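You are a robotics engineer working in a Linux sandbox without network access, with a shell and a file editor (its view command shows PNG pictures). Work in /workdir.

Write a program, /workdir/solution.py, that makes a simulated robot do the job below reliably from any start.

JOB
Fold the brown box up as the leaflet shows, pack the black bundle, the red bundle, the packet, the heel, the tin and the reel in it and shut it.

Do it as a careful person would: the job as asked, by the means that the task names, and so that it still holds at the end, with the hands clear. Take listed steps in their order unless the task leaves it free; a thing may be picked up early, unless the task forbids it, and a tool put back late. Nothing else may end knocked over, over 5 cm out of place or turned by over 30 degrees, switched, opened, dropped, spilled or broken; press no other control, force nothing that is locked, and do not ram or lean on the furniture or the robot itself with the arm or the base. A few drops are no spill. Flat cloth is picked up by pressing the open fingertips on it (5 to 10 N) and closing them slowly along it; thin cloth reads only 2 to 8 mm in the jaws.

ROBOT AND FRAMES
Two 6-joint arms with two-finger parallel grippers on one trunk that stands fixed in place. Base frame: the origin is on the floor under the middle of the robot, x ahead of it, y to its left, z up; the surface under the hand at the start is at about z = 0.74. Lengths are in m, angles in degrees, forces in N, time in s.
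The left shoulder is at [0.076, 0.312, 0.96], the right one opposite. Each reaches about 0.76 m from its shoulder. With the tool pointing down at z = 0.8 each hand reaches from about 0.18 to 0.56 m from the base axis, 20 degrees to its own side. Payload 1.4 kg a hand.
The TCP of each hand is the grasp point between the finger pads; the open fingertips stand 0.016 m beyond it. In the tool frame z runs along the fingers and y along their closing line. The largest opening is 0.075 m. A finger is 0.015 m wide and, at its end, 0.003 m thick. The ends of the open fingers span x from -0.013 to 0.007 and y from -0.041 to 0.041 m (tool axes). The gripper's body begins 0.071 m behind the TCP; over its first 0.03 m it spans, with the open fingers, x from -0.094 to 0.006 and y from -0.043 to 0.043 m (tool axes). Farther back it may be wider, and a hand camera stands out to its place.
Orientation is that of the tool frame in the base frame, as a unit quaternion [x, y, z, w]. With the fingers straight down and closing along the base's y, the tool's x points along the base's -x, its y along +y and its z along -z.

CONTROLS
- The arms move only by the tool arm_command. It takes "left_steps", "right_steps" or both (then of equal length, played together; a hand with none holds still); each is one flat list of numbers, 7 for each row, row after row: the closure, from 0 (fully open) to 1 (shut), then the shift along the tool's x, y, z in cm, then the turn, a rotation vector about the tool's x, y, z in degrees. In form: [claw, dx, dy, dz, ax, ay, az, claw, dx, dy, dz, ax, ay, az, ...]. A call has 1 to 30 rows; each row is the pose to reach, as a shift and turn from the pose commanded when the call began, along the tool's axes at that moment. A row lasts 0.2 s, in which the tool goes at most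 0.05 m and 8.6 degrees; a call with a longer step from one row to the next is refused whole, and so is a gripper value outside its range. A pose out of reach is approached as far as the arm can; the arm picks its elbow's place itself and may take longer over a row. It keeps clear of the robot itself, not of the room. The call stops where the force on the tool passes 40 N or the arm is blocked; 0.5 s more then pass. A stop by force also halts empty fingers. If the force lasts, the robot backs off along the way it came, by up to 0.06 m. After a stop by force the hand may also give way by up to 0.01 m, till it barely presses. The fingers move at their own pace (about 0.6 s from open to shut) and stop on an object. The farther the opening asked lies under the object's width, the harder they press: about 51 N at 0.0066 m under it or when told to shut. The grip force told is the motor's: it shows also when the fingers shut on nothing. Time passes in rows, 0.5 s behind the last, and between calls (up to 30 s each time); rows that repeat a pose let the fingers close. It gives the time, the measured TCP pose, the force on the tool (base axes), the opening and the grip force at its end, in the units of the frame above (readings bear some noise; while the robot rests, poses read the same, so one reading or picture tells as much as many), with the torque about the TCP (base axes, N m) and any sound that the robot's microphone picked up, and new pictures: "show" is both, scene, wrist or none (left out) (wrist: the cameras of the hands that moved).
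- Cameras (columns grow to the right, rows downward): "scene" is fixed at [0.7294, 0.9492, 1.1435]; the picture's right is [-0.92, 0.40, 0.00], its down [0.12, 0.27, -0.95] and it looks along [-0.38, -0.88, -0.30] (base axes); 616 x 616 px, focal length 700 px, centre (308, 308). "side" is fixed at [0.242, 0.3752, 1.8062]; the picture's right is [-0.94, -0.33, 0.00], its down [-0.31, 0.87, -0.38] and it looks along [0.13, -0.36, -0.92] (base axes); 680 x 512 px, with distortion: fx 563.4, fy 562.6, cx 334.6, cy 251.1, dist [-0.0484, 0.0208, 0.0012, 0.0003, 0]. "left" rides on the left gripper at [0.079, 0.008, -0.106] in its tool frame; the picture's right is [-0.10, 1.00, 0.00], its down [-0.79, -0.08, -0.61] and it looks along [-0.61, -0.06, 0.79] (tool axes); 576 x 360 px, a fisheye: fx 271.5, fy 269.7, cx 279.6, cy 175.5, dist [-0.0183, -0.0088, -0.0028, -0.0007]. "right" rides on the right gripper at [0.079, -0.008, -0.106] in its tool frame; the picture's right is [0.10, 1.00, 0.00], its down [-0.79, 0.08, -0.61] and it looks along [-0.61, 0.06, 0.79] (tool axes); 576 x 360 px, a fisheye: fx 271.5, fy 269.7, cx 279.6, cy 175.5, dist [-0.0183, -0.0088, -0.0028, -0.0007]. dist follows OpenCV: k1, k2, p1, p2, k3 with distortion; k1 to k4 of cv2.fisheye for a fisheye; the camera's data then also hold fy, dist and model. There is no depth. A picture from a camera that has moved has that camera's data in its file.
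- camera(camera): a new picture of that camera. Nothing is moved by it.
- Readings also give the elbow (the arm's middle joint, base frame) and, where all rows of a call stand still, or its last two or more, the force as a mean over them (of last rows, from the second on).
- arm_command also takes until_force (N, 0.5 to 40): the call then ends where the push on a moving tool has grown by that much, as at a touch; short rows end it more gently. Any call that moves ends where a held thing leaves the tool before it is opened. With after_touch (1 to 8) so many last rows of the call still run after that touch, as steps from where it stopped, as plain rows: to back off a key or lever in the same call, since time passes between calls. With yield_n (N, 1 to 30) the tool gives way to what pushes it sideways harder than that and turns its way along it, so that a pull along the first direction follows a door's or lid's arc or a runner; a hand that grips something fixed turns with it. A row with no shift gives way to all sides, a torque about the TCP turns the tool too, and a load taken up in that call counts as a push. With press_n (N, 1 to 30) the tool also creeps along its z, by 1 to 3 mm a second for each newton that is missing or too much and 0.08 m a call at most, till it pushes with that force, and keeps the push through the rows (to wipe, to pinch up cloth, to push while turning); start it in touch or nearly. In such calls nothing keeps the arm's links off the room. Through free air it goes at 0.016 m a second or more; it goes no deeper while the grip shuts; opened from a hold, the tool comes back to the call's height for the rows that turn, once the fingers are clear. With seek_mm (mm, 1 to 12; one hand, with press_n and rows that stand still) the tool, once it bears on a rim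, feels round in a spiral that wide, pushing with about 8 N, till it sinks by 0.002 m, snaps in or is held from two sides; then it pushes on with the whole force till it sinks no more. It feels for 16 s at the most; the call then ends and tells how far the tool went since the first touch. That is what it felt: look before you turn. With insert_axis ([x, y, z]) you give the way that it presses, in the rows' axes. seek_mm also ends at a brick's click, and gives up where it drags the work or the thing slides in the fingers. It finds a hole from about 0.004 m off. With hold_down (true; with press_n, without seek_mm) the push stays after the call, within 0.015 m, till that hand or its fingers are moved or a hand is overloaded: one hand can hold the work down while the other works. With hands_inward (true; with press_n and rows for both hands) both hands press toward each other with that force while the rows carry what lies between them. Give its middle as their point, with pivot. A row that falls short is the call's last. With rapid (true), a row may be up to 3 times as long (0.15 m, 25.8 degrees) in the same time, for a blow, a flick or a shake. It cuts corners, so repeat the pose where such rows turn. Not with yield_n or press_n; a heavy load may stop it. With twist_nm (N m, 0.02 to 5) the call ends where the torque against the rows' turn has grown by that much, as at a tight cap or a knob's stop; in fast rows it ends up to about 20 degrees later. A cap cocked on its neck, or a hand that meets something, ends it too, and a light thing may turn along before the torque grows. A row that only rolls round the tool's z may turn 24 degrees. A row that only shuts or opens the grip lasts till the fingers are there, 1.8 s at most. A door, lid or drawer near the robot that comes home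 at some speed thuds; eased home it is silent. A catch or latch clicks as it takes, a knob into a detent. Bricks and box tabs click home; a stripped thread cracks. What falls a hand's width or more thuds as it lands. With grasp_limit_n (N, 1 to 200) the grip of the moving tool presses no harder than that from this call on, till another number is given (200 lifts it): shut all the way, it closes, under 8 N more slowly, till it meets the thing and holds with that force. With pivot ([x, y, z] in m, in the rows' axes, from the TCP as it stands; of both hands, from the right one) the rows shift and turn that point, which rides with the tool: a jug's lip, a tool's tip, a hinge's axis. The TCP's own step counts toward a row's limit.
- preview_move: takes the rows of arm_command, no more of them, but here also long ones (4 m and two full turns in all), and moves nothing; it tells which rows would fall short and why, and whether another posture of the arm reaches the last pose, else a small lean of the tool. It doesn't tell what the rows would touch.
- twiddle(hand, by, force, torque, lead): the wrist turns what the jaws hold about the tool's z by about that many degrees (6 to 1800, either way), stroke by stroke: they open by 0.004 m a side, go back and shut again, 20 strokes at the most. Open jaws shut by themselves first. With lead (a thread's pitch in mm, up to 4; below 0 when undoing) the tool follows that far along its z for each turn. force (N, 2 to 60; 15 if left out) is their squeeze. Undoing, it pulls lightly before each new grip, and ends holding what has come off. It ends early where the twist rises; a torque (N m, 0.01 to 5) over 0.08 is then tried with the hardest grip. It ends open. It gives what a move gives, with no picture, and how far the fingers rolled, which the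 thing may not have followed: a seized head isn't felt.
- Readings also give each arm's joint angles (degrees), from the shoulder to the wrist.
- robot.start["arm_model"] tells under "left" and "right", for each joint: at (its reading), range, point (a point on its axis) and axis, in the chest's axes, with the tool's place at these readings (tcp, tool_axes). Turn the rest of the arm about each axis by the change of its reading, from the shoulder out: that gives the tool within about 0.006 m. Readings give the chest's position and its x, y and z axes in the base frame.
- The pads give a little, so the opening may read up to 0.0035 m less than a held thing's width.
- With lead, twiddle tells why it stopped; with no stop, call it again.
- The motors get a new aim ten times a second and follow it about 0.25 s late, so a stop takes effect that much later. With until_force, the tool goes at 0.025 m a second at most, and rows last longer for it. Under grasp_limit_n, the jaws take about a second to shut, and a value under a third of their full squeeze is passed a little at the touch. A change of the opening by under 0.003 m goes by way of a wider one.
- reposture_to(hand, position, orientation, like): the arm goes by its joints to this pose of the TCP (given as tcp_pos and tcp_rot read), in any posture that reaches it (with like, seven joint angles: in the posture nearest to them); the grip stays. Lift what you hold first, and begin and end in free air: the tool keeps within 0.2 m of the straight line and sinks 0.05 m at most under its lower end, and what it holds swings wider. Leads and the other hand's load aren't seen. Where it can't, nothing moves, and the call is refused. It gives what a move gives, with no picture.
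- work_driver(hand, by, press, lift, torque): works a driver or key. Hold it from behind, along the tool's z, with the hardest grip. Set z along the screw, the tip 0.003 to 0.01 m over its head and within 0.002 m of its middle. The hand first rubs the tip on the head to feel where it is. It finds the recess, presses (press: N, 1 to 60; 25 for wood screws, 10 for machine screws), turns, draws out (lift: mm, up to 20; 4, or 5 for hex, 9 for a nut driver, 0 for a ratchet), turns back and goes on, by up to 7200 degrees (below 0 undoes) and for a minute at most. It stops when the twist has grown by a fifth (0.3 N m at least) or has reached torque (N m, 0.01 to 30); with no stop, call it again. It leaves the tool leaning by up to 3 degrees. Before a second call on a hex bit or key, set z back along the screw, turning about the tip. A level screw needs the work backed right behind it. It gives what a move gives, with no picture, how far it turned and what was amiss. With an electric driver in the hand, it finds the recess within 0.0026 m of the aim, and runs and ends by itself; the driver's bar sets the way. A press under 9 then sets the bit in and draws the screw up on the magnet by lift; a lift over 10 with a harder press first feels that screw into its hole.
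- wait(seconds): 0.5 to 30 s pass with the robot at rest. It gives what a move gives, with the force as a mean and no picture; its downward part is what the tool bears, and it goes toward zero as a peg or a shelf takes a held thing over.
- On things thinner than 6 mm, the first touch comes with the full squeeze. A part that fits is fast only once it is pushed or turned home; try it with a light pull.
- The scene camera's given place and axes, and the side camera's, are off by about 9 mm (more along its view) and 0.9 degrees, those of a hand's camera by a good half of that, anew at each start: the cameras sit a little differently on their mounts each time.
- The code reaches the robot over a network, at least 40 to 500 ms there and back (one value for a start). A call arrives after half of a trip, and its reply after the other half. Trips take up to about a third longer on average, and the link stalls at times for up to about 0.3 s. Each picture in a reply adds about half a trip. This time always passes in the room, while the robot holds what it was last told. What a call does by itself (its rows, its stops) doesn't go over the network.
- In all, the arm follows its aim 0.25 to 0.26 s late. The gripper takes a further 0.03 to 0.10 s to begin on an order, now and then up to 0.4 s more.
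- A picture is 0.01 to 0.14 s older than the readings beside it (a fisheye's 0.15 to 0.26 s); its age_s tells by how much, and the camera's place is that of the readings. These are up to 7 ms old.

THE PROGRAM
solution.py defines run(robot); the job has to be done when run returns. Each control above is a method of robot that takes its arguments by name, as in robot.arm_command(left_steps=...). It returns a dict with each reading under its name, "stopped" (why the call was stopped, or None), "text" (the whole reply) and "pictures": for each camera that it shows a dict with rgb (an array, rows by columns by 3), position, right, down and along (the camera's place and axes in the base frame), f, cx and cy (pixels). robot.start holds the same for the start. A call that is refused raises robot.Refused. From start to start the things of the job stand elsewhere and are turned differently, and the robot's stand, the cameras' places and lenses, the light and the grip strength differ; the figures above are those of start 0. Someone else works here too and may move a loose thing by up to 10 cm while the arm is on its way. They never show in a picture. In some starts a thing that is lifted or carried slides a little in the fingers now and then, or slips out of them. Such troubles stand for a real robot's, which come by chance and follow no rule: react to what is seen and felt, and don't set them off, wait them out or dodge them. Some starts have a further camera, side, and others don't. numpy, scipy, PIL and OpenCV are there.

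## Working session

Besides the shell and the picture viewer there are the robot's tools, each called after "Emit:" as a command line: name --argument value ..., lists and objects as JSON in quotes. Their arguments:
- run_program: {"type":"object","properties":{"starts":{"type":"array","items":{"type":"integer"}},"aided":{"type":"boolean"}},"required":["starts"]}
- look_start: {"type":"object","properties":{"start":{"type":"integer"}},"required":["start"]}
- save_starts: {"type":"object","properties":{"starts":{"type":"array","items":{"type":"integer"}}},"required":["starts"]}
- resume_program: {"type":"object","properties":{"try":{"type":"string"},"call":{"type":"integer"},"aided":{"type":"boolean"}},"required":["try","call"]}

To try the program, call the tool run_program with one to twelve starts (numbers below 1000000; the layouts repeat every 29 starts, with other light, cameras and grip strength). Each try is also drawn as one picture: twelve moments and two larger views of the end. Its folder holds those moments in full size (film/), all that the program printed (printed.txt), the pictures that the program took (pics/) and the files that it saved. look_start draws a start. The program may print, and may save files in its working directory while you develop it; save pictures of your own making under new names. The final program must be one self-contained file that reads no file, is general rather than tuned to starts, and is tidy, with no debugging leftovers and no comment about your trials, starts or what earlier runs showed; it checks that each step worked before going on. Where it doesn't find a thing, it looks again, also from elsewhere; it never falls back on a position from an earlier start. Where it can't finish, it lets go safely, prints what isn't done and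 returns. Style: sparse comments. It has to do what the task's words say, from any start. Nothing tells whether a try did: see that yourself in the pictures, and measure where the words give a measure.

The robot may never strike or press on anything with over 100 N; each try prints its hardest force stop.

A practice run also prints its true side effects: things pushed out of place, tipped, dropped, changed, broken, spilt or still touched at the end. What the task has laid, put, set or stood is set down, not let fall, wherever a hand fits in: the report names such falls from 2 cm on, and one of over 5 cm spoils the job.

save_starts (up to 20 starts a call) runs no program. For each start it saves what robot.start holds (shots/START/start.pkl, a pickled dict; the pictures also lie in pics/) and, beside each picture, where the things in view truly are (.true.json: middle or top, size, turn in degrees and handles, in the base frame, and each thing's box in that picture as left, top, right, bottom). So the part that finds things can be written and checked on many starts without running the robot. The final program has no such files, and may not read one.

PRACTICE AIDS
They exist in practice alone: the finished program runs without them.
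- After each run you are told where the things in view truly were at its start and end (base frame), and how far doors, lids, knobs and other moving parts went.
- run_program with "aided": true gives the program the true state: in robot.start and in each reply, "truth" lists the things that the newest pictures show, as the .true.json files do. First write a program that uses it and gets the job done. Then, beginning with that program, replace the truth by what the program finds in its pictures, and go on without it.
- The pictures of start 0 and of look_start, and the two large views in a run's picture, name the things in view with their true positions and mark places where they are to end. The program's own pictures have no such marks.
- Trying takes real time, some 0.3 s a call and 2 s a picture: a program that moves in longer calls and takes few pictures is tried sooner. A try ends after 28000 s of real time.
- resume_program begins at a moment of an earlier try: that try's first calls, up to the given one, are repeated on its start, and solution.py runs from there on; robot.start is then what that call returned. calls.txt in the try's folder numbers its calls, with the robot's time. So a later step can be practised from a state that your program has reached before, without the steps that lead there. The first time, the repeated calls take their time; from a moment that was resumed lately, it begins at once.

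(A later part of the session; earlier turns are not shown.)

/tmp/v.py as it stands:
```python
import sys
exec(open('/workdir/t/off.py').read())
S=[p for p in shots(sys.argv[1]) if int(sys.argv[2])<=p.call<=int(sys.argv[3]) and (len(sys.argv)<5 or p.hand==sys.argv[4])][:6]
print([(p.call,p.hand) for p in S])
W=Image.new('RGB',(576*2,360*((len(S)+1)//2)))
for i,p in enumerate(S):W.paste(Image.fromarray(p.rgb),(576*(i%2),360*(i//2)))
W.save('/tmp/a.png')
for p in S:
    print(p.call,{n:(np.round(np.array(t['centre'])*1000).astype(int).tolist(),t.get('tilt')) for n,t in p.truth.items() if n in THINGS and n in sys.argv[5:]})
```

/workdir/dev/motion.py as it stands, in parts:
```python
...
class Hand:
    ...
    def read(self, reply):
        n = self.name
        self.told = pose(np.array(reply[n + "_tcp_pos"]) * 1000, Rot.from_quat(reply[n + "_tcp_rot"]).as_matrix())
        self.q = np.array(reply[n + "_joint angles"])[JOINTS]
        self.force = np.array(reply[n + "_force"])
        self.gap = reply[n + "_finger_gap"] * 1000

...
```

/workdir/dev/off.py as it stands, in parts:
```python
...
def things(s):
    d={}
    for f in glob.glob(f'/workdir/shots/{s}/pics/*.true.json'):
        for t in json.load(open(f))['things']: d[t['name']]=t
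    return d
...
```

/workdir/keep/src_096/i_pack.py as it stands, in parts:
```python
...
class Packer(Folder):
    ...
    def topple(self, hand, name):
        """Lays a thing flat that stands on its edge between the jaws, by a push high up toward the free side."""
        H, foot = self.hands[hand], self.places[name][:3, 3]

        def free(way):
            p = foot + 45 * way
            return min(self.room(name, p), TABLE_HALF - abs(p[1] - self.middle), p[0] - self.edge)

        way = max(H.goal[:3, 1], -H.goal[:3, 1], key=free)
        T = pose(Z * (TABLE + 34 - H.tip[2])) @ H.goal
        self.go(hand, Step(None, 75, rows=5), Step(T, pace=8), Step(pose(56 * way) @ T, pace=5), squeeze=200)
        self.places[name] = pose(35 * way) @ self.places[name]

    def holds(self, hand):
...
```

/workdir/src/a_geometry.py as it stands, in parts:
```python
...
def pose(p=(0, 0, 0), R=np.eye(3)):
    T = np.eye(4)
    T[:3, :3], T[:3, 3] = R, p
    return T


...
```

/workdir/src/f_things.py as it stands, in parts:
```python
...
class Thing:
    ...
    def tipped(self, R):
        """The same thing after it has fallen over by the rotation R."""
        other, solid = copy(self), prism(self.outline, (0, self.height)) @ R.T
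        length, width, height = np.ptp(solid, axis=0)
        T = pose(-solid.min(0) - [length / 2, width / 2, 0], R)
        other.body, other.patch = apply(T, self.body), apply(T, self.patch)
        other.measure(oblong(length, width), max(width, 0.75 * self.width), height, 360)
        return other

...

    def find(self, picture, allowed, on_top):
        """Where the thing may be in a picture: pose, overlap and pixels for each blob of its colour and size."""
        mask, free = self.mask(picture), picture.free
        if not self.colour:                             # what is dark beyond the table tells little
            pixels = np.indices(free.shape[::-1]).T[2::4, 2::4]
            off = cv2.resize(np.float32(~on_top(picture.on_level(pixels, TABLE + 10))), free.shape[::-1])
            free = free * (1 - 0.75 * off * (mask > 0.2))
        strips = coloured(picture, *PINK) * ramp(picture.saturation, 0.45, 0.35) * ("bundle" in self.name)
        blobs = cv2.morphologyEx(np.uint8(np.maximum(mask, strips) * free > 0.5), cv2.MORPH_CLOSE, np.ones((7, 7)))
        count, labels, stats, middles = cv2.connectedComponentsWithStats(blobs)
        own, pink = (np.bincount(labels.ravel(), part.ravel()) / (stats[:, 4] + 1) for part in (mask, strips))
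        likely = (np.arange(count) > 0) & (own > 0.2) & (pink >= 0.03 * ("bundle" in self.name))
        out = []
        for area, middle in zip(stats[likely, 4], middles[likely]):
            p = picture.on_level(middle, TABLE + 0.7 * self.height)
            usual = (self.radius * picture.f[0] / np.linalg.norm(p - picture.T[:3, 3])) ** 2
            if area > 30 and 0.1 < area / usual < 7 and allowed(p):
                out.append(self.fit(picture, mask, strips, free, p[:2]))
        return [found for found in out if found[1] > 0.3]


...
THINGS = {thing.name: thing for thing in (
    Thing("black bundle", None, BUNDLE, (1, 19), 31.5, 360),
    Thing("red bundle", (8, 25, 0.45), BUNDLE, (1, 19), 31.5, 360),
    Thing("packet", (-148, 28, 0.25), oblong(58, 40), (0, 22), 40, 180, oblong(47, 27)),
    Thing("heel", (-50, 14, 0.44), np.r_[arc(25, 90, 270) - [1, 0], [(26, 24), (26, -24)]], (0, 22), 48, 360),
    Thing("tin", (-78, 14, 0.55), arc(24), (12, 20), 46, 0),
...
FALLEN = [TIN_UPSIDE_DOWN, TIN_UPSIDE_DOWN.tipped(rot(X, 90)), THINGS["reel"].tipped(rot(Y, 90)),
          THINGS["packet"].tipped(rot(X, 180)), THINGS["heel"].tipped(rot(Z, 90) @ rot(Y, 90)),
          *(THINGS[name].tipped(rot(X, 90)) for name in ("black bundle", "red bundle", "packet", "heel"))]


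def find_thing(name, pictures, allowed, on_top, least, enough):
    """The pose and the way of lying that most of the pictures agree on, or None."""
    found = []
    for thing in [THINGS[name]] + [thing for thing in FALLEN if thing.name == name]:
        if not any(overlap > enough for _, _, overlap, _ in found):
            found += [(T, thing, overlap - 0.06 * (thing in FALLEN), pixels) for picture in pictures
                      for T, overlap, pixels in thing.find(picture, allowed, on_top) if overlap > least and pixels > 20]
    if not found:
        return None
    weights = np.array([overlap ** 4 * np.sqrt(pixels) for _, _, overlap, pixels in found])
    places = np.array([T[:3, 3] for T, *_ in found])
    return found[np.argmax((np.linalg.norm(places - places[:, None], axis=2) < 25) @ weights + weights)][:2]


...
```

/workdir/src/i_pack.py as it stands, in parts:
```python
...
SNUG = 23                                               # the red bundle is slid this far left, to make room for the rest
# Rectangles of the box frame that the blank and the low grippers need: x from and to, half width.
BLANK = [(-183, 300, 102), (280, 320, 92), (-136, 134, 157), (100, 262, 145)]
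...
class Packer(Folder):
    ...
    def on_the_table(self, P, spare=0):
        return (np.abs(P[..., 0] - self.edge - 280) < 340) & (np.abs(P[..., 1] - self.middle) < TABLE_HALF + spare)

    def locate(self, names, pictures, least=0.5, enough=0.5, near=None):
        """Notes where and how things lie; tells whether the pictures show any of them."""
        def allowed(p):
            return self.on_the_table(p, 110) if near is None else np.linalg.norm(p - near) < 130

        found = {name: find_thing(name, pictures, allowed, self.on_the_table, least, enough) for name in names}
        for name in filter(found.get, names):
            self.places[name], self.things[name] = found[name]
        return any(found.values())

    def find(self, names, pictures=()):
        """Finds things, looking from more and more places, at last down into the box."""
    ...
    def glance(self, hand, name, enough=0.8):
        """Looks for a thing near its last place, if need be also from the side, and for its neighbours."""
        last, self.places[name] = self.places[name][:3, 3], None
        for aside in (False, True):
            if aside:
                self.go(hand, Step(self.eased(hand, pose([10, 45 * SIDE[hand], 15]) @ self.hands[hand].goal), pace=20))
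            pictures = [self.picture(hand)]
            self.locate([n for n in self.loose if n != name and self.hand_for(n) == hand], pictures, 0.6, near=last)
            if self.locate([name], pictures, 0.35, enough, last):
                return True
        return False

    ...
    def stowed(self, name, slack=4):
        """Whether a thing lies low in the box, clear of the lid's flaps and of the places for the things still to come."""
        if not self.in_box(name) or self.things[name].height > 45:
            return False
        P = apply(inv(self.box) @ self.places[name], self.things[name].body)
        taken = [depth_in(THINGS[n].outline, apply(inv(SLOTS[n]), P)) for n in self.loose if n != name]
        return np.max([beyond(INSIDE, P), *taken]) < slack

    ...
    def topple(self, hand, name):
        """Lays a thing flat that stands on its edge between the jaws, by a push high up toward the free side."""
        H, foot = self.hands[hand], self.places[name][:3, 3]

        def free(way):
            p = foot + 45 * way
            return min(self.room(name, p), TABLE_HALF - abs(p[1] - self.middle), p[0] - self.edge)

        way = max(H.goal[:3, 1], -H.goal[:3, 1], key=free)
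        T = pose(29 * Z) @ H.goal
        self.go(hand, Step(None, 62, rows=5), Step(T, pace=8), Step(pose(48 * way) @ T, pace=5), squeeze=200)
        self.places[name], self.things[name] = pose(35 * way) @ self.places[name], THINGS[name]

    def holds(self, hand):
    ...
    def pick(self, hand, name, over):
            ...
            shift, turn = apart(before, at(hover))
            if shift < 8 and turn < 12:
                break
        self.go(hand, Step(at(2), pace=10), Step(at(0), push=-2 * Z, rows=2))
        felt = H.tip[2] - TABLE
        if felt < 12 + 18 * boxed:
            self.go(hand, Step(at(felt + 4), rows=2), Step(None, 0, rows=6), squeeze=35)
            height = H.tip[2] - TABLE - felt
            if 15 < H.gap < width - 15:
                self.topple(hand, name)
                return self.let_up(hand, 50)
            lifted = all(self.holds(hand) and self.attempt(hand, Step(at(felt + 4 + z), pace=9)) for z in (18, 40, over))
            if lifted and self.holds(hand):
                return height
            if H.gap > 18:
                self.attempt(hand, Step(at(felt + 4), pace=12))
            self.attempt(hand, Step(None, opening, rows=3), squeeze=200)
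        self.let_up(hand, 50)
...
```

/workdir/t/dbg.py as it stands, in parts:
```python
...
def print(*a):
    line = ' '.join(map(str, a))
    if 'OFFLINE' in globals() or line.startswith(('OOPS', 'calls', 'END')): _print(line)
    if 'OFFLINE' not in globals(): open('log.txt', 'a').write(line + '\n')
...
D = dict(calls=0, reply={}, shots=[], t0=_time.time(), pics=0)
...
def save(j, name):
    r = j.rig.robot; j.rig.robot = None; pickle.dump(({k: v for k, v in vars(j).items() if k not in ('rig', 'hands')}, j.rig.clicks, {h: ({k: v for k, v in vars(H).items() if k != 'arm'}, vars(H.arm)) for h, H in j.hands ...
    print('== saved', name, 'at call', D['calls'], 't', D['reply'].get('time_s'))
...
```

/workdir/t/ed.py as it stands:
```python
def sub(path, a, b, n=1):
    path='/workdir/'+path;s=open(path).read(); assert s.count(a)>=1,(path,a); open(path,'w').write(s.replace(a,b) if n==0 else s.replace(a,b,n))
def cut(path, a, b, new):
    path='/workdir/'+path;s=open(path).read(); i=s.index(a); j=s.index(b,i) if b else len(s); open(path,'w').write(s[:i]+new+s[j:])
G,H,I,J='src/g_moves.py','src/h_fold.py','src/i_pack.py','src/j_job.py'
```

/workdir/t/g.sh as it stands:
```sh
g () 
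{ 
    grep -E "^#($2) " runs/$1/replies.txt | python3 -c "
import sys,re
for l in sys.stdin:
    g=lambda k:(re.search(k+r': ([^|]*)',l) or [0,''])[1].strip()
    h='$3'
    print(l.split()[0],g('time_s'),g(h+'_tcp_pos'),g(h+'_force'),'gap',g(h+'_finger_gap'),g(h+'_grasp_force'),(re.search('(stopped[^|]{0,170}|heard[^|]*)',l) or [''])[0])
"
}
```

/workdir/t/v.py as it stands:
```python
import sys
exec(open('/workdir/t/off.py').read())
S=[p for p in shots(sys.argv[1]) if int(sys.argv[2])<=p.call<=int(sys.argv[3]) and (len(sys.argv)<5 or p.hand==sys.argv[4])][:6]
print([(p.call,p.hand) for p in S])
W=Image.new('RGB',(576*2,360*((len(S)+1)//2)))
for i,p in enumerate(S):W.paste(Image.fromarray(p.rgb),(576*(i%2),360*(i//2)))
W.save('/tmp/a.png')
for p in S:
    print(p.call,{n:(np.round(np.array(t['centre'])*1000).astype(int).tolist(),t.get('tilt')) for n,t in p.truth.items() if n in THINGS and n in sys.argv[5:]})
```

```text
truly, at the start (base frame, m): brown box middle [0.355, -0.056, 0.741], turned -94.0 degrees; black bundle middle [0.336, 0.173, 0.75], turned 136.0 degrees; brown box inside top [0.357, -0.057, 0.743], turned -94.0 degrees; red bundle middle [0.378, -0.323, 0.75], turned 112.0 degrees; packet middle [0.484, 0.18, 0.751], turned -13.0 degrees; heel middle [0.636, -0.261, 0.751], turned -64.0 degrees; tin middle [0.271, -0.297, 0.75], turned -88.0 degrees; reel middle [0.588, 0.133, 0.755], turned 116.0 degrees; brown box right front ear middle [0.24, -0.179, 0.741], turned to -0.0 degrees (shut 90.0, open 0.0); brown box right side middle [0.345, -0.187, 0.741], turned to 0.0 degrees (shut 90.0, open 0.0); brown box front wall middle [0.252, -0.048, 0.741], turned to -0.0 degrees (shut 90.0, open 0.0); brown box wall top middle [0.224, -0.046, 0.741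], turned to -0.0 degrees (shut 90.0, open 0.0); brown box inner wall middle [0.196, -0.044, 0.741], turned to -0.0 degrees (shut 90.0, open 0.0); brown box right back ear middle [0.448, -0.195, 0.741], turned to 0.0 degrees (shut 90.0, open 0.0); brown box back wall middle [0.458, -0.064, 0.741], turned to -0.0 degrees (shut 90.0, open 0.0); brown box left front ear middle [0.26, 0.082, 0.741], turned to -0.0 degrees (shut 90.0, open 0.0)
truly, at the end (base frame, m): brown box middle [0.358, -0.029, 0.741], turned -90.0 degrees; black bundle middle [0.298, 0.187, 0.75], turned 21.0 degrees; brown box inside top [0.359, -0.029, 0.743], turned -90.0 degrees; red bundle middle [0.378, -0.323, 0.75], turned 112.0 degrees; packet middle [0.484, 0.18, 0.751], turned -13.0 degrees; heel middle [0.636, -0.261, 0.751], turned -64.0 degrees; tin middle [0.271, -0.297, 0.75], turned -88.0 degrees; reel middle [0.588, 0.133, 0.755], turned 116.0 degrees; brown box right side middle [0.358, -0.16, 0.742], turned to 0.0 degrees (shut 90.0, open 0.0); brown box right front ear middle [0.253, -0.161, 0.742], turned to 0.0 degrees (shut 90.0, open 0.0); brown box right back ear middle [0.461, -0.16, 0.742], turned to -0.0 degrees (shut 90.0, open 0.0); brown box left side middle [0.357, 0.102, 0.741], turned to -0.0 degrees (shut 90.0, open 0.0); brown box left front ear middle [0.252, 0.102, 0.742], turned to 0.0 degrees (shut 90.0, open 0.0); brown box left back ear middle [0.46, 0.102, 0.741], turned to 0.0 degrees (shut 90.0, open 0.0); brown box front wall middle [0.254, -0.029, 0.742], turned to 0.0 degrees (shut 90.0, open 0.0); brown box wall top middle [0.226, -0.03, 0.742], turned to 0.0 degrees (shut 90.0, open 0.0)
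truly, parts that move: brown box right front ear turns from 90 (shut) to 0 (open) degrees: -0 at the start, -0 to -0 on the way, 0 at the end; brown box right side turns from 90 (shut) to 0 (open) degrees: 0 at the start, 0 to 0 on the way, 0 at the end; brown box front wall turns from 90 (shut) to 0 (open) degrees: -0 at the start, -0 to -0 on the way, 0 at the end; brown box wall top turns from 90 (shut) to 0 (open) degrees: -0 at the start, -0 to -0 on the way, 0 at the end; brown box inner wall turns from 90 (shut) to 0 (open) degrees: -0 at the start, -0 to -0 on the way, -0 at the end; brown box right back ear turns from 90 (shut) to 0 (open) degrees: 0 at the start, 0 to 0 on the way, -0 at the end; brown box back wall turns from 90 (shut) to 0 (open) degrees: -0 at the start, -0 to -0 on the way, 0 at the end; brown box left front ear turns from 90 (shut) to 0 (open) degrees: -0 at the start, -0 to -0 on the way, 0 at the end
OOPS PicklingError("Can't pickle <class '<run_path>.Thing'>: import of module '<run_path>' failed") ['stages:2390', 'save:2309']
calls 113 pics 57 real 281 cpu 16 start 13:38:42

start 12: the program ran to its end; ended at 151 s after 114 calls; force stops 0; side effects: none; picture: runs/097_start12/film.png
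truly, at the start (base frame, m): brown box middle [0.421, -0.015, 0.741], turned -104.0 degrees; black bundle middle [0.346, 0.269, 0.75], turned 101.0 degrees; brown box inside top [0.423, -0.015, 0.743], turned -104.0 degrees; red bundle middle [0.406, -0.342, 0.75], turned 6.0 degrees; packet middle [0.383, 0.193, 0.751], turned -18.0 degrees; heel middle [0.567, -0.279, 0.751], turned 172.0 degrees; tin middle [0.67, -0.284, 0.75], turned -42.0 degrees; reel middle [0.65, 0.134, 0.755], turned 91.0 degrees; yellow duster middle [0.373, -0.626, 0.74]; brown box left front ear middle [0.351, 0.138, 0.741], turned to -0.0 degrees (shut 90.0, open 0.0); brown box right front ear middle [0.288, -0.116, 0.741], turned to -0.0 degrees (shut 90.0, open 0.0); brown box right side middle [0.389, -0.142, 0.741], turned to 0.0 degrees (shut 90.0, open 0.0)
truly, at the end (base frame, m): brown box middle [0.357, -0.017, 0.742], turned -93.0 degrees; black bundle middle [0.346, 0.269, 0.75], turned 101.0 degrees; brown box inside top [0.359, -0.017, 0.743], turned -93.0 degrees; red bundle middle [0.406, -0.342, 0.75], turned 6.0 degrees; packet middle [0.457, 0.199, 0.751], turned -1.0 degrees; heel middle [0.567, -0.279, 0.751], turned 172.0 degrees; tin middle [0.67, -0.284, 0.75], turned -42.0 degrees; reel middle [0.65, 0.134, 0.755], turned 91.0 degrees; brown box right side middle [0.351, -0.148, 0.742], turned to -0.0 degrees (shut 90.0, open 0.0); brown box left side middle [0.363, 0.114, 0.742], turned to -0.0 degrees (shut 90.0, open 0.0); brown box right front ear middle [0.246, -0.143, 0.742], turned to 0.0 degrees (shut 90.0, open 0.0); brown box left front ear middle [0.258, 0.119, 0.742], turned to 0.0 degrees (shut 90.0, open 0.0); brown box right back ear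 middle [0.454, -0.152, 0.742], turned to 0.0 degrees (shut 90.0, open 0.0); brown box left back ear middle [0.466, 0.109, 0.741], turned to -0.0 degrees (shut 90.0, open 0.0); brown box front wall middle [0.254, -0.012, 0.742], turned to -0.0 degrees (shut 90.0, open 0.0); brown box right lid wing middle [0.557, -0.147, 0.742], turned to 0.0 degrees (shut 90.0, open 0.0)
truly, parts that move: brown box left front ear turns from 90 (shut) to 0 (open) degrees: -0 at the start, -0 to -0 on the way, 0 at the end; brown box right front ear turns from 90 (shut) to 0 (open) degrees: -0 at the start, -0 to -0 on the way, 0 at the end; brown box right side turns from 90 (shut) to 0 (open) degrees: 0 at the start, 0 to 0 on the way, -0 at the end; brown box left side turns from 90 (shut) to 0 (open) degrees: 0 at the start, 0 to 0 on the way, -0 at the end; brown box right back ear turns from 90 (shut) to 0 (open) degrees: 0 at the start, 0 to 0 on the way, 0 at the end; brown box inner wall turns from 90 (shut) to 0 (open) degrees: -0 at the start, -0 to -0 on the way, -0 at the end; brown box wall top turns from 90 (shut) to 0 (open) degrees: -0 at the start, -0 to -0 on the way, 0 at the end; brown box front wall turns from 90 (shut) to 0 (open) degrees: -0 at the start, -0 to -0 on the way, -0 at the end
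OOPS PicklingError("Can't pickle <class '<run_path>.Thing'>: import of module '<run_path>' failed") ['stages:2390', 'save:2309']
calls 114 pics 57 real 264 cpu 15 start 13:38:16

start 16: the program ran to its end; ended at 215 s after 153 calls; force stops 0; side effects: none; picture: runs/097_start16/film.png
truly, at the start (base frame, m): brown box middle [0.378, 0.051, 0.741], turned -115.0 degrees; black bundle middle [0.308, 0.275, 0.75], turned 93.0 degrees; brown box inside top [0.38, 0.05, 0.743], turned -115.0 degrees; red bundle middle [0.253, -0.228, 0.75], turned 2.0 degrees; packet middle [0.546, 0.288, 0.751], turned -146.0 degrees; heel middle [0.356, -0.232, 0.751], turned 143.0 degrees; tin middle [0.466, -0.216, 0.75], turned 68.0 degrees; reel middle [0.622, 0.232, 0.755], turned -2.0 degrees; brown box front wall middle [0.284, 0.095, 0.741], turned to -0.0 degrees (shut 90.0, open 0.0); brown box wall top middle [0.259, 0.107, 0.741], turned to -0.0 degrees (shut 90.0, open 0.0); brown box inner wall middle [0.234, 0.118, 0.741], turned to -0.0 degrees (shut 90.0, open 0.0); brown box left front ear middle [0.339, 0.214, 0.741], turned to -0.0 degrees (shut 90.0, open 0.0); brown box left side middle [0.434, 0.169, 0.741], turned to 0.0 degrees (shut 90.0, open 0.0); brown box right side middle [0.322, -0.068, 0.741], turned to 0.0 degrees (shut 90.0, open 0.0); brown box right front ear middle [0.228, -0.023, 0.741], turned to -0.0 degrees (shut 90.0, open 0.0); brown box back wall middle [0.472, 0.007, 0.741], turned to -0.0 degrees (shut 90.0, open 0.0)
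truly, at the end (base frame, m): brown box middle [0.343, 0.03, 0.742], turned -93.0 degrees; black bundle middle [0.308, 0.275, 0.75], turned 93.0 degrees; brown box inside top [0.345, 0.03, 0.743], turned -93.0 degrees; red bundle middle [0.253, -0.228, 0.75], turned 2.0 degrees; packet middle [0.546, 0.288, 0.751], turned -146.0 degrees; heel middle [0.355, -0.248, 0.751], turned 159.0 degrees; tin middle [0.466, -0.216, 0.75], turned 68.0 degrees; reel middle [0.622, 0.232, 0.755], turned -2.0 degrees; brown box left side middle [0.349, 0.161, 0.742], turned to -0.0 degrees (shut 90.0, open 0.0); brown box left front ear middle [0.244, 0.165, 0.742], turned to 0.0 degrees (shut 90.0, open 0.0); brown box right side middle [0.337, -0.101, 0.741], turned to -0.0 degrees (shut 90.0, open 0.0); brown box left back ear middle [0.452, 0.156, 0.742], turned to 0.0 degrees (shut 90.0, open 0.0); brown box right front ear middle [0.232, -0.096, 0.742], turned to 0.0 degrees (shut 90.0, open 0.0); brown box right back ear middle [0.44, -0.106, 0.741], turned to -0.0 degrees (shut 90.0, open 0.0); brown box front wall middle [0.239, 0.034, 0.742], turned to 0.0 degrees (shut 90.0, open 0.0); brown box wall top middle [0.211, 0.036, 0.742], turned to 0.0 degrees (shut 90.0, open 0.0)
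truly, parts that move: brown box front wall turns from 90 (shut) to 0 (open) degrees: -0 at the start, -0 to -0 on the way, 0 at the end; brown box wall top turns from 90 (shut) to 0 (open) degrees: -0 at the start, -0 to -0 on the way, 0 at the end; brown box inner wall turns from 90 (shut) to 0 (open) degrees: -0 at the start, -0 to -0 on the way, -0 at the end; brown box left front ear turns from 90 (shut) to 0 (open) degrees: -0 at the start, -0 to -0 on the way, 0 at the end; brown box left side turns from 90 (shut) to 0 (open) degrees: 0 at the start, 0 to 0.1 on the way, -0 at the end; brown box right side turns from 90 (shut) to 0 (open) degrees: 0 at the start, 0 to 0 on the way, -0 at the end; brown box right front ear turns from 90 (shut) to 0 (open) degrees: -0 at the start, -0 to -0 on the way, 0 at the end; brown box back wall turns from 90 (shut) to 0 (open) degrees: -0 at the start, -0 to 0.1 on the way, 0.1 at the end
OOPS PicklingError("Can't pickle <class '<run_path>.Thing'>: import of module '<run_path>' failed") ['stages:2390', 'save:2309']
calls 153 pics 65 real 313 cpu 17 start 13:37:50

start 17: the program ran to its end; ended at 153 s after 102 calls; force stops 0; side effects: none; picture: runs/097_start17/film.png
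truly, at the start (base frame, m): brown box middle [0.411, 0.011, 0.741], turned -87.0 degrees; black bundle middle [0.266, 0.263, 0.75], turned 41.0 degrees; brown box inside top [0.413, 0.011, 0.743], turned -87.0 degrees; red bundle middle [0.258, -0.293, 0.75], turned -11.0 degrees; packet middle [0.618, 0.263, 0.751], turned 145.0 degrees; heel middle [0.47, -0.18, 0.751], turned 151.0 degrees; tin middle [0.417, -0.29, 0.75], turned -37.0 degrees; reel middle [0.458, 0.259, 0.755], turned -71.0 degrees; brown box right front ear middle [0.313, -0.125, 0.741], turned to -0.0 degrees (shut 90.0, open 0.0); brown box right side middle [0.418, -0.12, 0.741], turned to 0.0 degrees (shut 90.0, open 0.0); brown box front wall middle [0.307, 0.006, 0.741], turned to -0.0 degrees (shut 90.0, open 0.0); brown box wall top middle [0.279, 0.004, 0.741], turned to -0.0 degrees (shut 90.0, open 0.0); brown box inner wall middle [0.252, 0.003, 0.741], turned to -0.0 degrees (shut 90.0, open 0.0); brown box right back ear middle [0.521, -0.114, 0.741], turned to 0.0 degrees (shut 90.0, open 0.0); brown box back wall middle [0.515, 0.017, 0.741], turned to -0.0 degrees (shut 90.0, open 0.0); brown box left front ear middle [0.299, 0.136, 0.741], turned to -0.0 degrees (shut 90.0, open 0.0)
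truly, at the end (base frame, m): brown box middle [0.345, 0.025, 0.742], turned -90.0 degrees; black bundle middle [0.266, 0.263, 0.75], turned 41.0 degrees; brown box inside top [0.346, 0.025, 0.743], turned -90.0 degrees; red bundle middle [0.258, -0.293, 0.75], turned -11.0 degrees; packet middle [0.618, 0.263, 0.751], turned 145.0 degrees; heel middle [0.47, -0.18, 0.751], turned 151.0 degrees; tin middle [0.417, -0.29, 0.75], turned -37.0 degrees; reel middle [0.458, 0.259, 0.755], turned -71.0 degrees; brown box left side middle [0.344, 0.156, 0.742], turned to -0.0 degrees (shut 90.0, open 0.0); brown box left front ear middle [0.239, 0.155, 0.742], turned to 0.0 degrees (shut 90.0, open 0.0); brown box right side middle [0.345, -0.106, 0.742], turned to 0.0 degrees (shut 90.0, open 0.0); brown box right front ear middle [0.24, -0.107, 0.742], turned to 0.0 degrees (shut 90.0, open 0.0); brown box left back ear middle [0.447, 0.157, 0.742], turned to 0.0 degrees (shut 90.0, open 0.0); brown box right back ear middle [0.449, -0.105, 0.742], turned to 0.0 degrees (shut 90.0, open 0.0); brown box front wall middle [0.241, 0.024, 0.742], turned to -0.0 degrees (shut 90.0, open 0.0); brown box wall top middle [0.213, 0.024, 0.741], turned to 0.0 degrees (shut 90.0, open 0.0)
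truly, parts that move: brown box right front ear turns from 90 (shut) to 0 (open) degrees: -0 at the start, -0 to -0 on the way, 0 at the end; brown box right side turns from 90 (shut) to 0 (open) degrees: 0 at the start, 0 to 0 on the way, 0 at the end; brown box front wall turns from 90 (shut) to 0 (open) degrees: -0 at the start, -0 to -0 on the way, -0 at the end; brown box wall top turns from 90 (shut) to 0 (open) degrees: -0 at the start, -0 to -0 on the way, 0 at the end; brown box inner wall turns from 90 (shut) to 0 (open) degrees: -0 at the start, -0 to -0 on the way, -0 at the end; brown box right back ear turns from 90 (shut) to 0 (open) degrees: 0 at the start, -0.1 to 0 on the way, 0 at the end; brown box back wall turns from 90 (shut) to 0 (open) degrees: -0 at the start, -0 to 0.1 on the way, -0 at the end; brown box left front ear turns from 90 (shut) to 0 (open) degrees: -0 at the start, -0 to -0 on the way, 0 at the end
OOPS PicklingError("Can't pickle <class '<run_path>.Thing'>: import of module '<run_path>' failed") ['stages:2390', 'save:2309']
calls 102 pics 56 real 270 cpu 15 start 13:38:39

start 22: the program ran to its end; ended at 282 s after 196 calls; force stops 0; side effects: none; picture: runs/097_start22/film.png
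truly, at the start (base frame, m): brown box middle [0.391, -0.047, 0.741], turned -94.0 degrees; black bundle middle [0.272, 0.169, 0.75], turned -15.0 degrees; brown box inside top [0.393, -0.047, 0.743], turned -94.0 degrees; red bundle middle [0.296, -0.266, 0.75], turned -85.0 degrees; packet middle [0.543, 0.166, 0.751], turned -111.0 degrees; heel middle [0.657, -0.324, 0.751], turned 26.0 degrees; tin middle [0.445, -0.31, 0.75], turned 157.0 degrees; reel middle [0.409, 0.185, 0.755], turned -126.0 degrees; brown box left front ear middle [0.296, 0.092, 0.741], turned to -0.0 degrees (shut 90.0, open 0.0); brown box left side middle [0.401, 0.084, 0.741], turned to 0.0 degrees (shut 90.0, open 0.0); brown box front wall middle [0.288, -0.039, 0.741], turned to -0.0 degrees (shut 90.0, open 0.0); brown box wall top middle [0.26, -0.037, 0.741], turned to -0.0 degrees (shut 90.0, open 0.0); brown box inner wall middle [0.233, -0.035, 0.741], turned to -0.0 degrees (shut 90.0, open 0.0); brown box left back ear middle [0.504, 0.076, 0.741], turned to 0.0 degrees (shut 90.0, open 0.0); brown box back wall middle [0.495, -0.054, 0.741], turned to -0.0 degrees (shut 90.0, open 0.0); yellow duster middle [0.323, -0.677, 0.74]
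truly, at the end (base frame, m): brown box middle [0.351, -0.029, 0.742], turned -91.0 degrees; black bundle middle [0.194, 0.195, 0.75], turned -9.0 degrees; brown box inside top [0.353, -0.029, 0.743], turned -91.0 degrees; red bundle middle [0.292, -0.276, 0.75], turned -19.0 degrees; packet middle [0.543, 0.166, 0.751], turned -111.0 degrees; heel middle [0.657, -0.324, 0.751], turned 26.0 degrees; tin middle [0.445, -0.31, 0.75], turned 157.0 degrees; reel middle [0.479, 0.19, 0.755], turned -107.0 degrees; brown box right side middle [0.349, -0.16, 0.742], turned to 0.0 degrees (shut 90.0, open 0.0); brown box right front ear middle [0.244, -0.158, 0.742], turned to 0.0 degrees (shut 90.0, open 0.0); brown box left side middle [0.354, 0.102, 0.742], turned to -0.0 degrees (shut 90.0, open 0.0); brown box right back ear middle [0.452, -0.162, 0.742], turned to -0.0 degrees (shut 90.0, open 0.0); brown box left front ear middle [0.249, 0.104, 0.742], turned to 0.0 degrees (shut 90.0, open 0.0); brown box left back ear middle [0.457, 0.1, 0.742], turned to 0.0 degrees (shut 90.0, open 0.0); brown box front wall middle [0.248, -0.027, 0.742], turned to 0.0 degrees (shut 90.0, open 0.0); brown box wall top middle [0.22, -0.026, 0.742], turned to 0.0 degrees (shut 90.0, open 0.0)
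truly, parts that move: brown box left front ear turns from 90 (shut) to 0 (open) degrees: -0 at the start, -0 to -0 on the way, 0 at the end; brown box left side turns from 90 (shut) to 0 (open) degrees: 0 at the start, 0 to 0 on the way, -0 at the end; brown box front wall turns from 90 (shut) to 0 (open) degrees: -0 at the start, -0 to -0 on the way, 0 at the end; brown box wall top turns from 90 (shut) to 0 (open) degrees: -0 at the start, -0 to -0 on the way, 0 at the end; brown box inner wall turns from 90 (shut) to 0 (open) degrees: -0 at the start, -0 to -0 on the way, -0 at the end; brown box left back ear turns from 90 (shut) to 0 (open) degrees: 0 at the start, 0 to 0 on the way, 0 at the end; brown box back wall turns from 90 (shut) to 0 (open) degrees: -0 at the start, -0 to -0 on the way, 0 at the end; brown box right front ear turns from 90 (shut) to 0 (open) degrees: -0 at the start, -0 to -0 on the way, 0 at the end
OOPS PicklingError("Can't pickle <class '<run_path>.Thing'>: import of module '<run_path>' failed") ['stages:2390', 'save:2309']
calls 196 pics 76 real 352 cpu 21 start 13:38:14

start 26: the program ran to its end; ended at 157 s after 115 calls; force stops 0; side effects: none; picture: runs/097_start26/film.png
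truly, at the start (base frame, m): brown box middle [0.406, -0.028, 0.741], turned -101.0 degrees; black bundle middle [0.429, 0.219, 0.75], turned 16.0 degrees; brown box inside top [0.408, -0.028, 0.743], turned -101.0 degrees; red bundle middle [0.321, -0.332, 0.75], turned 29.0 degrees; packet middle [0.626, 0.212, 0.751], turned 66.0 degrees; heel middle [0.586, -0.272, 0.751], turned -37.0 degrees; tin middle [0.326, -0.212, 0.75], turned 145.0 degrees; reel middle [0.509, 0.167, 0.755], turned -103.0 degrees; brown box right side middle [0.38, -0.156, 0.741], turned to 0.0 degrees (shut 90.0, open 0.0); brown box left front ear middle [0.329, 0.122, 0.741], turned to -0.0 degrees (shut 90.0, open 0.0); brown box right front ear middle [0.277, -0.135, 0.741], turned to -0.0 degrees (shut 90.0, open 0.0); brown box left side middle [0.432, 0.101, 0.741], turned to 0.0 degrees (shut 90.0, open 0.0); brown box right back ear middle [0.481, -0.177, 0.741], turned to 0.0 degrees (shut 90.0, open 0.0); brown box front wall middle [0.304, -0.007, 0.741], turned to -0.0 degrees (shut 90.0, open 0.0); brown box wall top middle [0.277, -0.001, 0.741], turned to -0.0 degrees (shut 90.0, open 0.0); brown box inner wall middle [0.25, 0.004, 0.741], turned to -0.0 degrees (shut 90.0, open 0.0)
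truly, at the end (base frame, m): brown box middle [0.342, -0.019, 0.742], turned -91.0 degrees; black bundle middle [0.429, 0.219, 0.75], turned 16.0 degrees; brown box inside top [0.344, -0.019, 0.743], turned -91.0 degrees; red bundle middle [0.321, -0.332, 0.75], turned 29.0 degrees; packet middle [0.626, 0.212, 0.751], turned 66.0 degrees; heel middle [0.586, -0.272, 0.751], turned -37.0 degrees; tin middle [0.265, -0.219, 0.75], turned -165.0 degrees; reel middle [0.509, 0.167, 0.755], turned -103.0 degrees; brown box right side middle [0.34, -0.151, 0.742], turned to 0.0 degrees (shut 90.0, open 0.0); brown box right front ear middle [0.235, -0.149, 0.742], turned to 0.0 degrees (shut 90.0, open 0.0); brown box left side middle [0.344, 0.112, 0.742], turned to -0.0 degrees (shut 90.0, open 0.0); brown box right back ear middle [0.443, -0.152, 0.742], turned to 0.0 degrees (shut 90.0, open 0.0); brown box left front ear middle [0.239, 0.113, 0.742], turned to 0.0 degrees (shut 90.0, open 0.0); brown box left back ear middle [0.448, 0.11, 0.741], turned to 0.0 degrees (shut 90.0, open 0.0); brown box front wall middle [0.238, -0.018, 0.742], turned to -0.0 degrees (shut 90.0, open 0.0); brown box right lid wing middle [0.545, -0.144, 0.742], turned to 0.0 degrees (shut 90.0, open 0.0)
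truly, parts that move: brown box right side turns from 90 (shut) to 0 (open) degrees: 0 at the start, 0 to 0 on the way, 0 at the end; brown box left front ear turns from 90 (shut) to 0 (open) degrees: -0 at the start, -0 to -0 on the way, 0 at the end; brown box right front ear turns from 90 (shut) to 0 (open) degrees: -0 at the start, -0 to -0 on the way, 0 at the end; brown box left side turns from 90 (shut) to 0 (open) degrees: 0 at the start, 0 to 0 on the way, -0 at the end; brown box right back ear turns from 90 (shut) to 0 (open) degrees: 0 at the start, 0 to 0.1 on the way, 0 at the end; brown box front wall turns from 90 (shut) to 0 (open) degrees: -0 at the start, -0 to -0 on the way, -0 at the end; brown box wall top turns from 90 (shut) to 0 (open) degrees: -0 at the start, -0 to -0 on the way, 0 at the end; brown box inner wall turns from 90 (shut) to 0 (open) degrees: -0 at the start, -0 to -0 on the way, -0 at the end
OOPS PicklingError("Can't pickle <class '<run_path>.Thing'>: import of module '<run_path>' failed") ['stages:2390', 'save:2309']
calls 115 pics 57 real 264 cpu 15 start 13:37:52
```

```bash
cd /workdir && cat > /tmp/e2.py <<'EOF'
exec(open('/workdir/t/ed.py').read())
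F='src/f_things.py'
sub(F,'length, width, height = np.ptp(solid, axis=0)','length, width, height = np.ptp(solid, axis=0).tolist()')
sub(F,'''def find_thing(name, pictures, allowed, on_top, least, enough):''','''def find_thing(looks, pictures, allowed, on_top, least, enough):''')
sub(F,'''    for thing in [THINGS[name]] + [thing for thing in FALLEN if thing.name == name]:
''','''    for thing in looks:
''')
sub(F,'''"packet", "heel"))]
''','''"packet", "heel"))]
LOOKS = {name: [thing for thing in (*THINGS.values(), *FALLEN) if thing.name == name] for name in THINGS}
''')
cut(I,'''    def locate(self, names''','''    def find(self''','''    def locate(self, names, pictures, least=0.5, enough=0.5, near=None):
        """Notes where things lie. Other ways of lying are tried till one fits well `enough`; with zero, none are."""
        def allowed(p):
            return self.on_the_table(p, 110) if near is None else np.linalg.norm(p - near) < 130

        for name in names:
            looks = LOOKS[name] if enough else [self.things[name]]
            if found := find_thing(looks, pictures, allowed, self.on_the_table, least, enough):
                self.places[name], self.things[name] = found

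''')
sub(I,'''pictures, 0.6, near=last)
            if self.locate([name], pictures, 0.35, enough, last):
''','''pictures, 0.6, 0, last)
            self.locate([name], pictures, 0.35, enough, last)
            if self.places[name] is not None:
''')
sub(I,'''        self.places[name], self.things[name] = pose(35 * way) @ self.places[name], THINGS[name]
''','''        self.places[name] = pose(35 * way) @ self.places[name]
''')
sub(I,'''            if 15 < H.gap < width - 15:
''','''            if self.things[name].height > TOO_TALL:
                self.things[name] = THINGS[name]
            if 15 < H.gap < width - 15:
''')
sub(I,'''.height > 45:''','''.height > TOO_TALL:''')
sub(I,'''# Rectangles of the box''','''TOO_TALL = 45
# Rectangles of the box''')
s=open('/workdir/t/x4.py').read()
open('/workdir/t/x4.py','w').write("def save(j,n): print('== stage',n,'at call',D['calls'],'t',D['reply'].get('time_s'))\n"+s)
EOF
python3 /tmp/e2.py; grep -n "find_thing" t/*.py | cut -c1-120; timeout 500 python3 t/d3.py "[(355,-30)]" 2>&1 | tail -5 | cut -c1-400; cat t/d3.py; grep -E "glance|pick|set_down|RECOV|find" runs/097_start22/log.txt | cut -c1-170
```

```text
FAILED close the lid does not stay shut
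355 -30 {'r:shift_box<flap_in': (5, 5)}
exec(open('/workdir/t/off.py').read())
import inspect
class _R:
    class Refused(Exception): pass
    start=ST
def _send(self,rows,*a):
    for n in rows[0]:
        H=self.hands[n];H.sent=rows[-1][n][0];H.q=H.aim;H.gap=max(2,75*(1-H.claw))
    return dict(stopped=None,text='')
Rig.send=_send;Rig.wait=Rig.resync=Rig.call=Rig.picture=Worker.look=Folder.check_grip=lambda s,*a,**k:None
def _lk(s,*a,**k):
    if inspect.stack(0)[1].function=='bend_flap' and s.angles['flap']==95: s.angles['flap']=100
Worker.look=_lk
_at=Worker.attempt
def fake(s,h,*a,**k):
    r=_at(s,h,*a,**k)
    if a[0].gap in (39,30) and a[0].push.any(): s.hands[h].gap=42
    return r
Worker.attempt=fake
_rows=Hand.rows;W={}
def rows(s,step):
    f=[x.function for x in inspect.stack(0)[3:8] if x.function not in('go','move','attempt','<module>','<listcomp>','fake','both','follow')];k=s.name[0]+':'+'<'.join(f[:2])
    try: o=_rows(s,step)
    except Failed: W[k]=(-99,0);s.aim=s.aim;return [(s.sent,s.claw)]
    m=np.minimum(s.aim-s.arm.low,s.arm.high-s.aim);m[1]+=10
    if m.min()<W.get(k,(6,))[0]: W[k]=(int(m.min()),int(m.argmin()))
    return o
Hand.rows=rows
Packer.glance=lambda *a:True;Packer.locate=lambda s,*a:s.places.update(dict.fromkeys(SLOTS));Worker.picture=lambda *a:None
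def pick(s,h,n,o): s.hands[h].gap=30;return 4
Packer.pick=pick
_rec=Packer.recover
def rec(s):
    import traceback;e=sys.exc_info()[1];print('  rec',e,[f.name for f in traceback.extract_tb(e.__traceback__)][-4:]);_rec(s)
Packer.recover=rec
LF=Folder.latch_front
for hx,hy in eval(sys.argv[1]):
    W.clear();j=Job(_R());j.box=j.home=on_table(hx,hy);j.park();j.edge=200;j.middle=0
    Folder.latch_front=lambda s,h,f=LF:(setattr(s.rig,'clicks',2),f(s,h))
    j.places={n:on_table(x,np.sign(SLOTS[n][1,3])*230) for n,x in zip(SLOTS,(720,320,480,320,700,480))}
    for f in (j.fold,j.fill,j.close):
        try: f()
        except Failed as e: print('FAILED',f.__name__,e)
    print(hx,hy,{k:v for k,v in W.items() if 'park' not in k})
   glance 76 pick black bundle look 0 seen (([-172.,  218.]), 80) true (([-203.,  225.,   10.]), -8, 0) stowed False room -20
#76 pick left black bundle g59.2/74.9 (391,-47) y-4 t0 
   glance 78 drag black bundle look 0 seen (([-221.,  226.]), 83) true (([-213.,  228.,   10.]), -5, 0) stowed False room -20
   glance 80 drag black bundle look 1 seen (([-223.,  225.]), 86) true (([-213.,  228.,   10.]), -5, 0) stowed False room -20
  RECOVER 82 the left arm fell short ['bring', 'drag', '_go4', 'go', 'move', 'play']
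   find 103 black bundle look 0 seen (([-217.,  227.]), -102) true (([-213.,  228.,   10.]), -5, 0) stowed False
   glance 105 drag black bundle look 0 seen (([-240.,  188.]), -124) true (([-213.,  228.,   10.]), -5, 0) stowed False room -20
   glance 107 drag black bundle look 1 seen (([-221.,  229.]), 88) true (([-213.,  228.,   10.]), -5, 0) stowed False room -20
   glance 117 pick black bundle look 0 seen (([-228.,  227.]), 70) true (([-213.,  228.,   10.]), -5, 0) stowed False room -20
#117 pick left black bundle g59.2/74.9 (391,-47) y-4 t0 
   glance 119 drag black bundle look 0 seen (([-219.,  227.]), 85) true (([-213.,  228.,   10.]), -5, 0) stowed False room -20
   glance 130 pick black bundle look 0 seen (([-226.,  228.]), 70) true (([-213.,  228.,   10.]), -5, 0) stowed False room -20
#130 pick left black bundle g59.8/74.9 (391,-47) y-4 t0 
   glance 132 drag black bundle look 0 seen (([-219.,  229.]), -102) true (([-213.,  228.,   10.]), -5, 0) stowed False room -20
   glance 142 pick black bundle look 0 seen (([-226.,  229.]), 69) true (([-213.,  228.,   10.]), -5, 0) stowed False room -20
#142 pick left black bundle g59.7/74.9 (391,-47) y-4 t0 
   glance 145 pick red bundle look 0 seen (([ -83., -231.]), 9) true (([ -79., -225.,   10.]), -81, 0) stowed False room 10
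#151 pick right red bundle g75.1/32.4 (391,-47) y-4 t0 
#155 set_down right red bundle g75.1/41.3 (391,-47) y-4 t0 
   glance 158 pick reel look 0 seen (([ -1., 235.]), 4) true (([  2., 233.,  15.]), -122, 0) stowed False room 10
#164 pick left reel g32.7/74.9 (391,-47) y-4 t0 
#168 set_down left reel g41.4/74.9 (391,-47) y-4 t0 
OOPS PicklingError("Can't pickle <class '<run_path>.Thing'>: import of module '<run_path>' failed") ['stages:2390', 'save:2309']
```

```bash
cd /workdir && grep -vE "glance|look" runs/097_start22/log.txt | head -30 | cut -c1-200; python3 t/v.py 097_start22 74 134 left >/dev/null; . t/g.sh; g 097_start22 "7[5-9]|8[0-3]|10[4-9]|11[0-6]" left | cut -c1-200
```

```text
drops {'packet': 0.6770476861842376, 'black bundle': 0.6986994137371058}
#76 pick left black bundle g59.2/74.9 (391,-47) y-4 t0 
   STOP 81 ['left'] row 1 (row 1: the arm would meet the robot's body; short by 0.004 m and 0.0 degr [196. 194.  44.]
   STOP 82 ['left'] row 5 (row 5: the arm would meet the robot's body; short by 0.021 m and 2.0 degr [196. 194.  45.]
#82 !! drag the left arm fell short (391,-47) y-4 t0 
  RECOVER 82 the left arm fell short ['bring', 'drag', '_go4', 'go', 'move', 'play']
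   RESYNC 92 left
   STOP 104 ['left'] row 10 (row 10: the arm would meet the robot's body; short by 0.004 m and 1.0 de [199. 198. 119.]
   STOP 106 ['left'] row 1 (row 1: the arm would meet the robot's body; short by 0.012 m and 2.0 degr [200. 198. 118.]
   STOP 108 ['left'] row 2 (row 2: the arm would meet the robot's body; short by 0.007 m and 0.0 degr [200. 197. 104.]
   STOP 109 ['left'] row 6 (row 6: the arm would meet the robot's body; short by 0.005 m and 0.0 degr [201. 196.  99.]
#113 drag left black bundle g0.2/74.9 (391,-47) y-4 t0 
   RESYNC 115 left
#117 pick left black bundle g59.2/74.9 (391,-47) y-4 t0 
   STOP 118 ['left'] row 14 (row 14: the arm would meet the robot's body; short by 0.006 m and 5.0 de [195. 204. 117.]
   STOP 120 ['left'] row 1 (row 1: the arm would meet the robot's body; short by 0.011 m and 1.0 degr [195. 203. 117.]
   STOP 121 ['left'] row 5 (row 5: the arm would meet the robot's body; short by 0.005 m and 0.0 degr [196. 203. 117.]
#126 drag left black bundle g0.1/74.9 (391,-47) y-4 t0 
   RESYNC 128 left
#130 pick left black bundle g59.8/74.9 (391,-47) y-4 t0 
   STOP 131 ['left'] row 14 (row 14: the arm would meet the robot's body; short by 0.005 m and 4.0 de [196. 204. 116.]
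   STOP 133 ['left'] row 1 (row 1: the arm would meet the robot's body; short by 0.011 m and 1.0 degr [195. 204. 117.]
   STOP 134 ['left'] row 5 (row 5: the arm would meet the robot's body; short by 0.005 m and 0.0 degr [196. 203. 116.]
#138 drag left black bundle g0.0/74.9 (391,-47) y-4 t0 
   RESYNC 140 left
#142 pick left black bundle g59.7/74.9 (391,-47) y-4 t0 
#151 pick right red bundle g75.1/32.4 (391,-47) y-4 t0 
#155 set_down right red bundle g75.1/41.3 (391,-47) y-4 t0 
#164 pick left reel g32.7/74.9 (391,-47) y-4 t0 
#168 set_down left reel g41.4/74.9 (391,-47) y-4 t0 
#75 100.7 [0.2713, 0.1765, 0.8069] [0.6, -0.2, 0.8] gap 0.0592 0.0 
#77 106.0 [0.239, 0.1803, 0.8081] [0.7, 0.1, 1.2] gap 0.0749 0.1 
#79 108.3 [0.1926, 0.194, 0.7947] [1.2, -0.1, -0.9] gap 0.0749 0.0 
#81 109.9 [0.1936, 0.1896, 0.7989] [0.5, -0.1, -2.1] gap 0.0749 0.1 
#82 112.0 [0.1933, 0.1897, 0.7998] [0.2, 0.5, -0.9] gap 0.0001 42.8 
#83 113.0 [0.197, 0.1864, 0.8176] [-0.3, 0.2, -1.0] gap 0.0001 43.6 
#104 137.0 [0.1975, 0.1935, 0.8721] [-0.4, 0.1, 0.1] gap 0.0748 0.1 
#106 138.5 [0.198, 0.1933, 0.8716] [0.0, 0.6, 0.3] gap 0.0748 0.1 
#108 140.1 [0.1987, 0.1925, 0.8571] [0.5, 0.3, 1.1] gap 0.0748 0.3 
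#109 142.1 [0.1995, 0.1913, 0.853] [0.5, -0.3, 2.0] gap 0.0002 39.8 
#110 143.1 [0.1893, 0.1943, 0.8435] [1.1, 0.4, 0.8] gap 0.0002 39.3 
#111 144.6 [0.2388, 0.1925, 0.8413] [-0.7, 0.9, 0.4] gap 0.0002 39.7 
#112 146.0 [0.2788, 0.1902, 0.8382] [-0.9, 0.4, -0.3] gap 0.0002 39.6 
#113 148.2 [0.2671, 0.1942, 0.906] [0.9, -0.6, -0.8] gap 0.0002 39.3 
#114 149.1 [0.2662, 0.1958, 0.9066] [1.6, -0.9, 0.6] gap 0.0002 38.9 
#115 149.9 [0.271, 0.1962, 0.9028] [2.0, -1.6, 0.4] gap 0.0002 39.3 
#116 154.1 [0.2587, 0.2, 0.8078] [-0.6, 0.4, 0.8] gap 0.0592 0.0 
```

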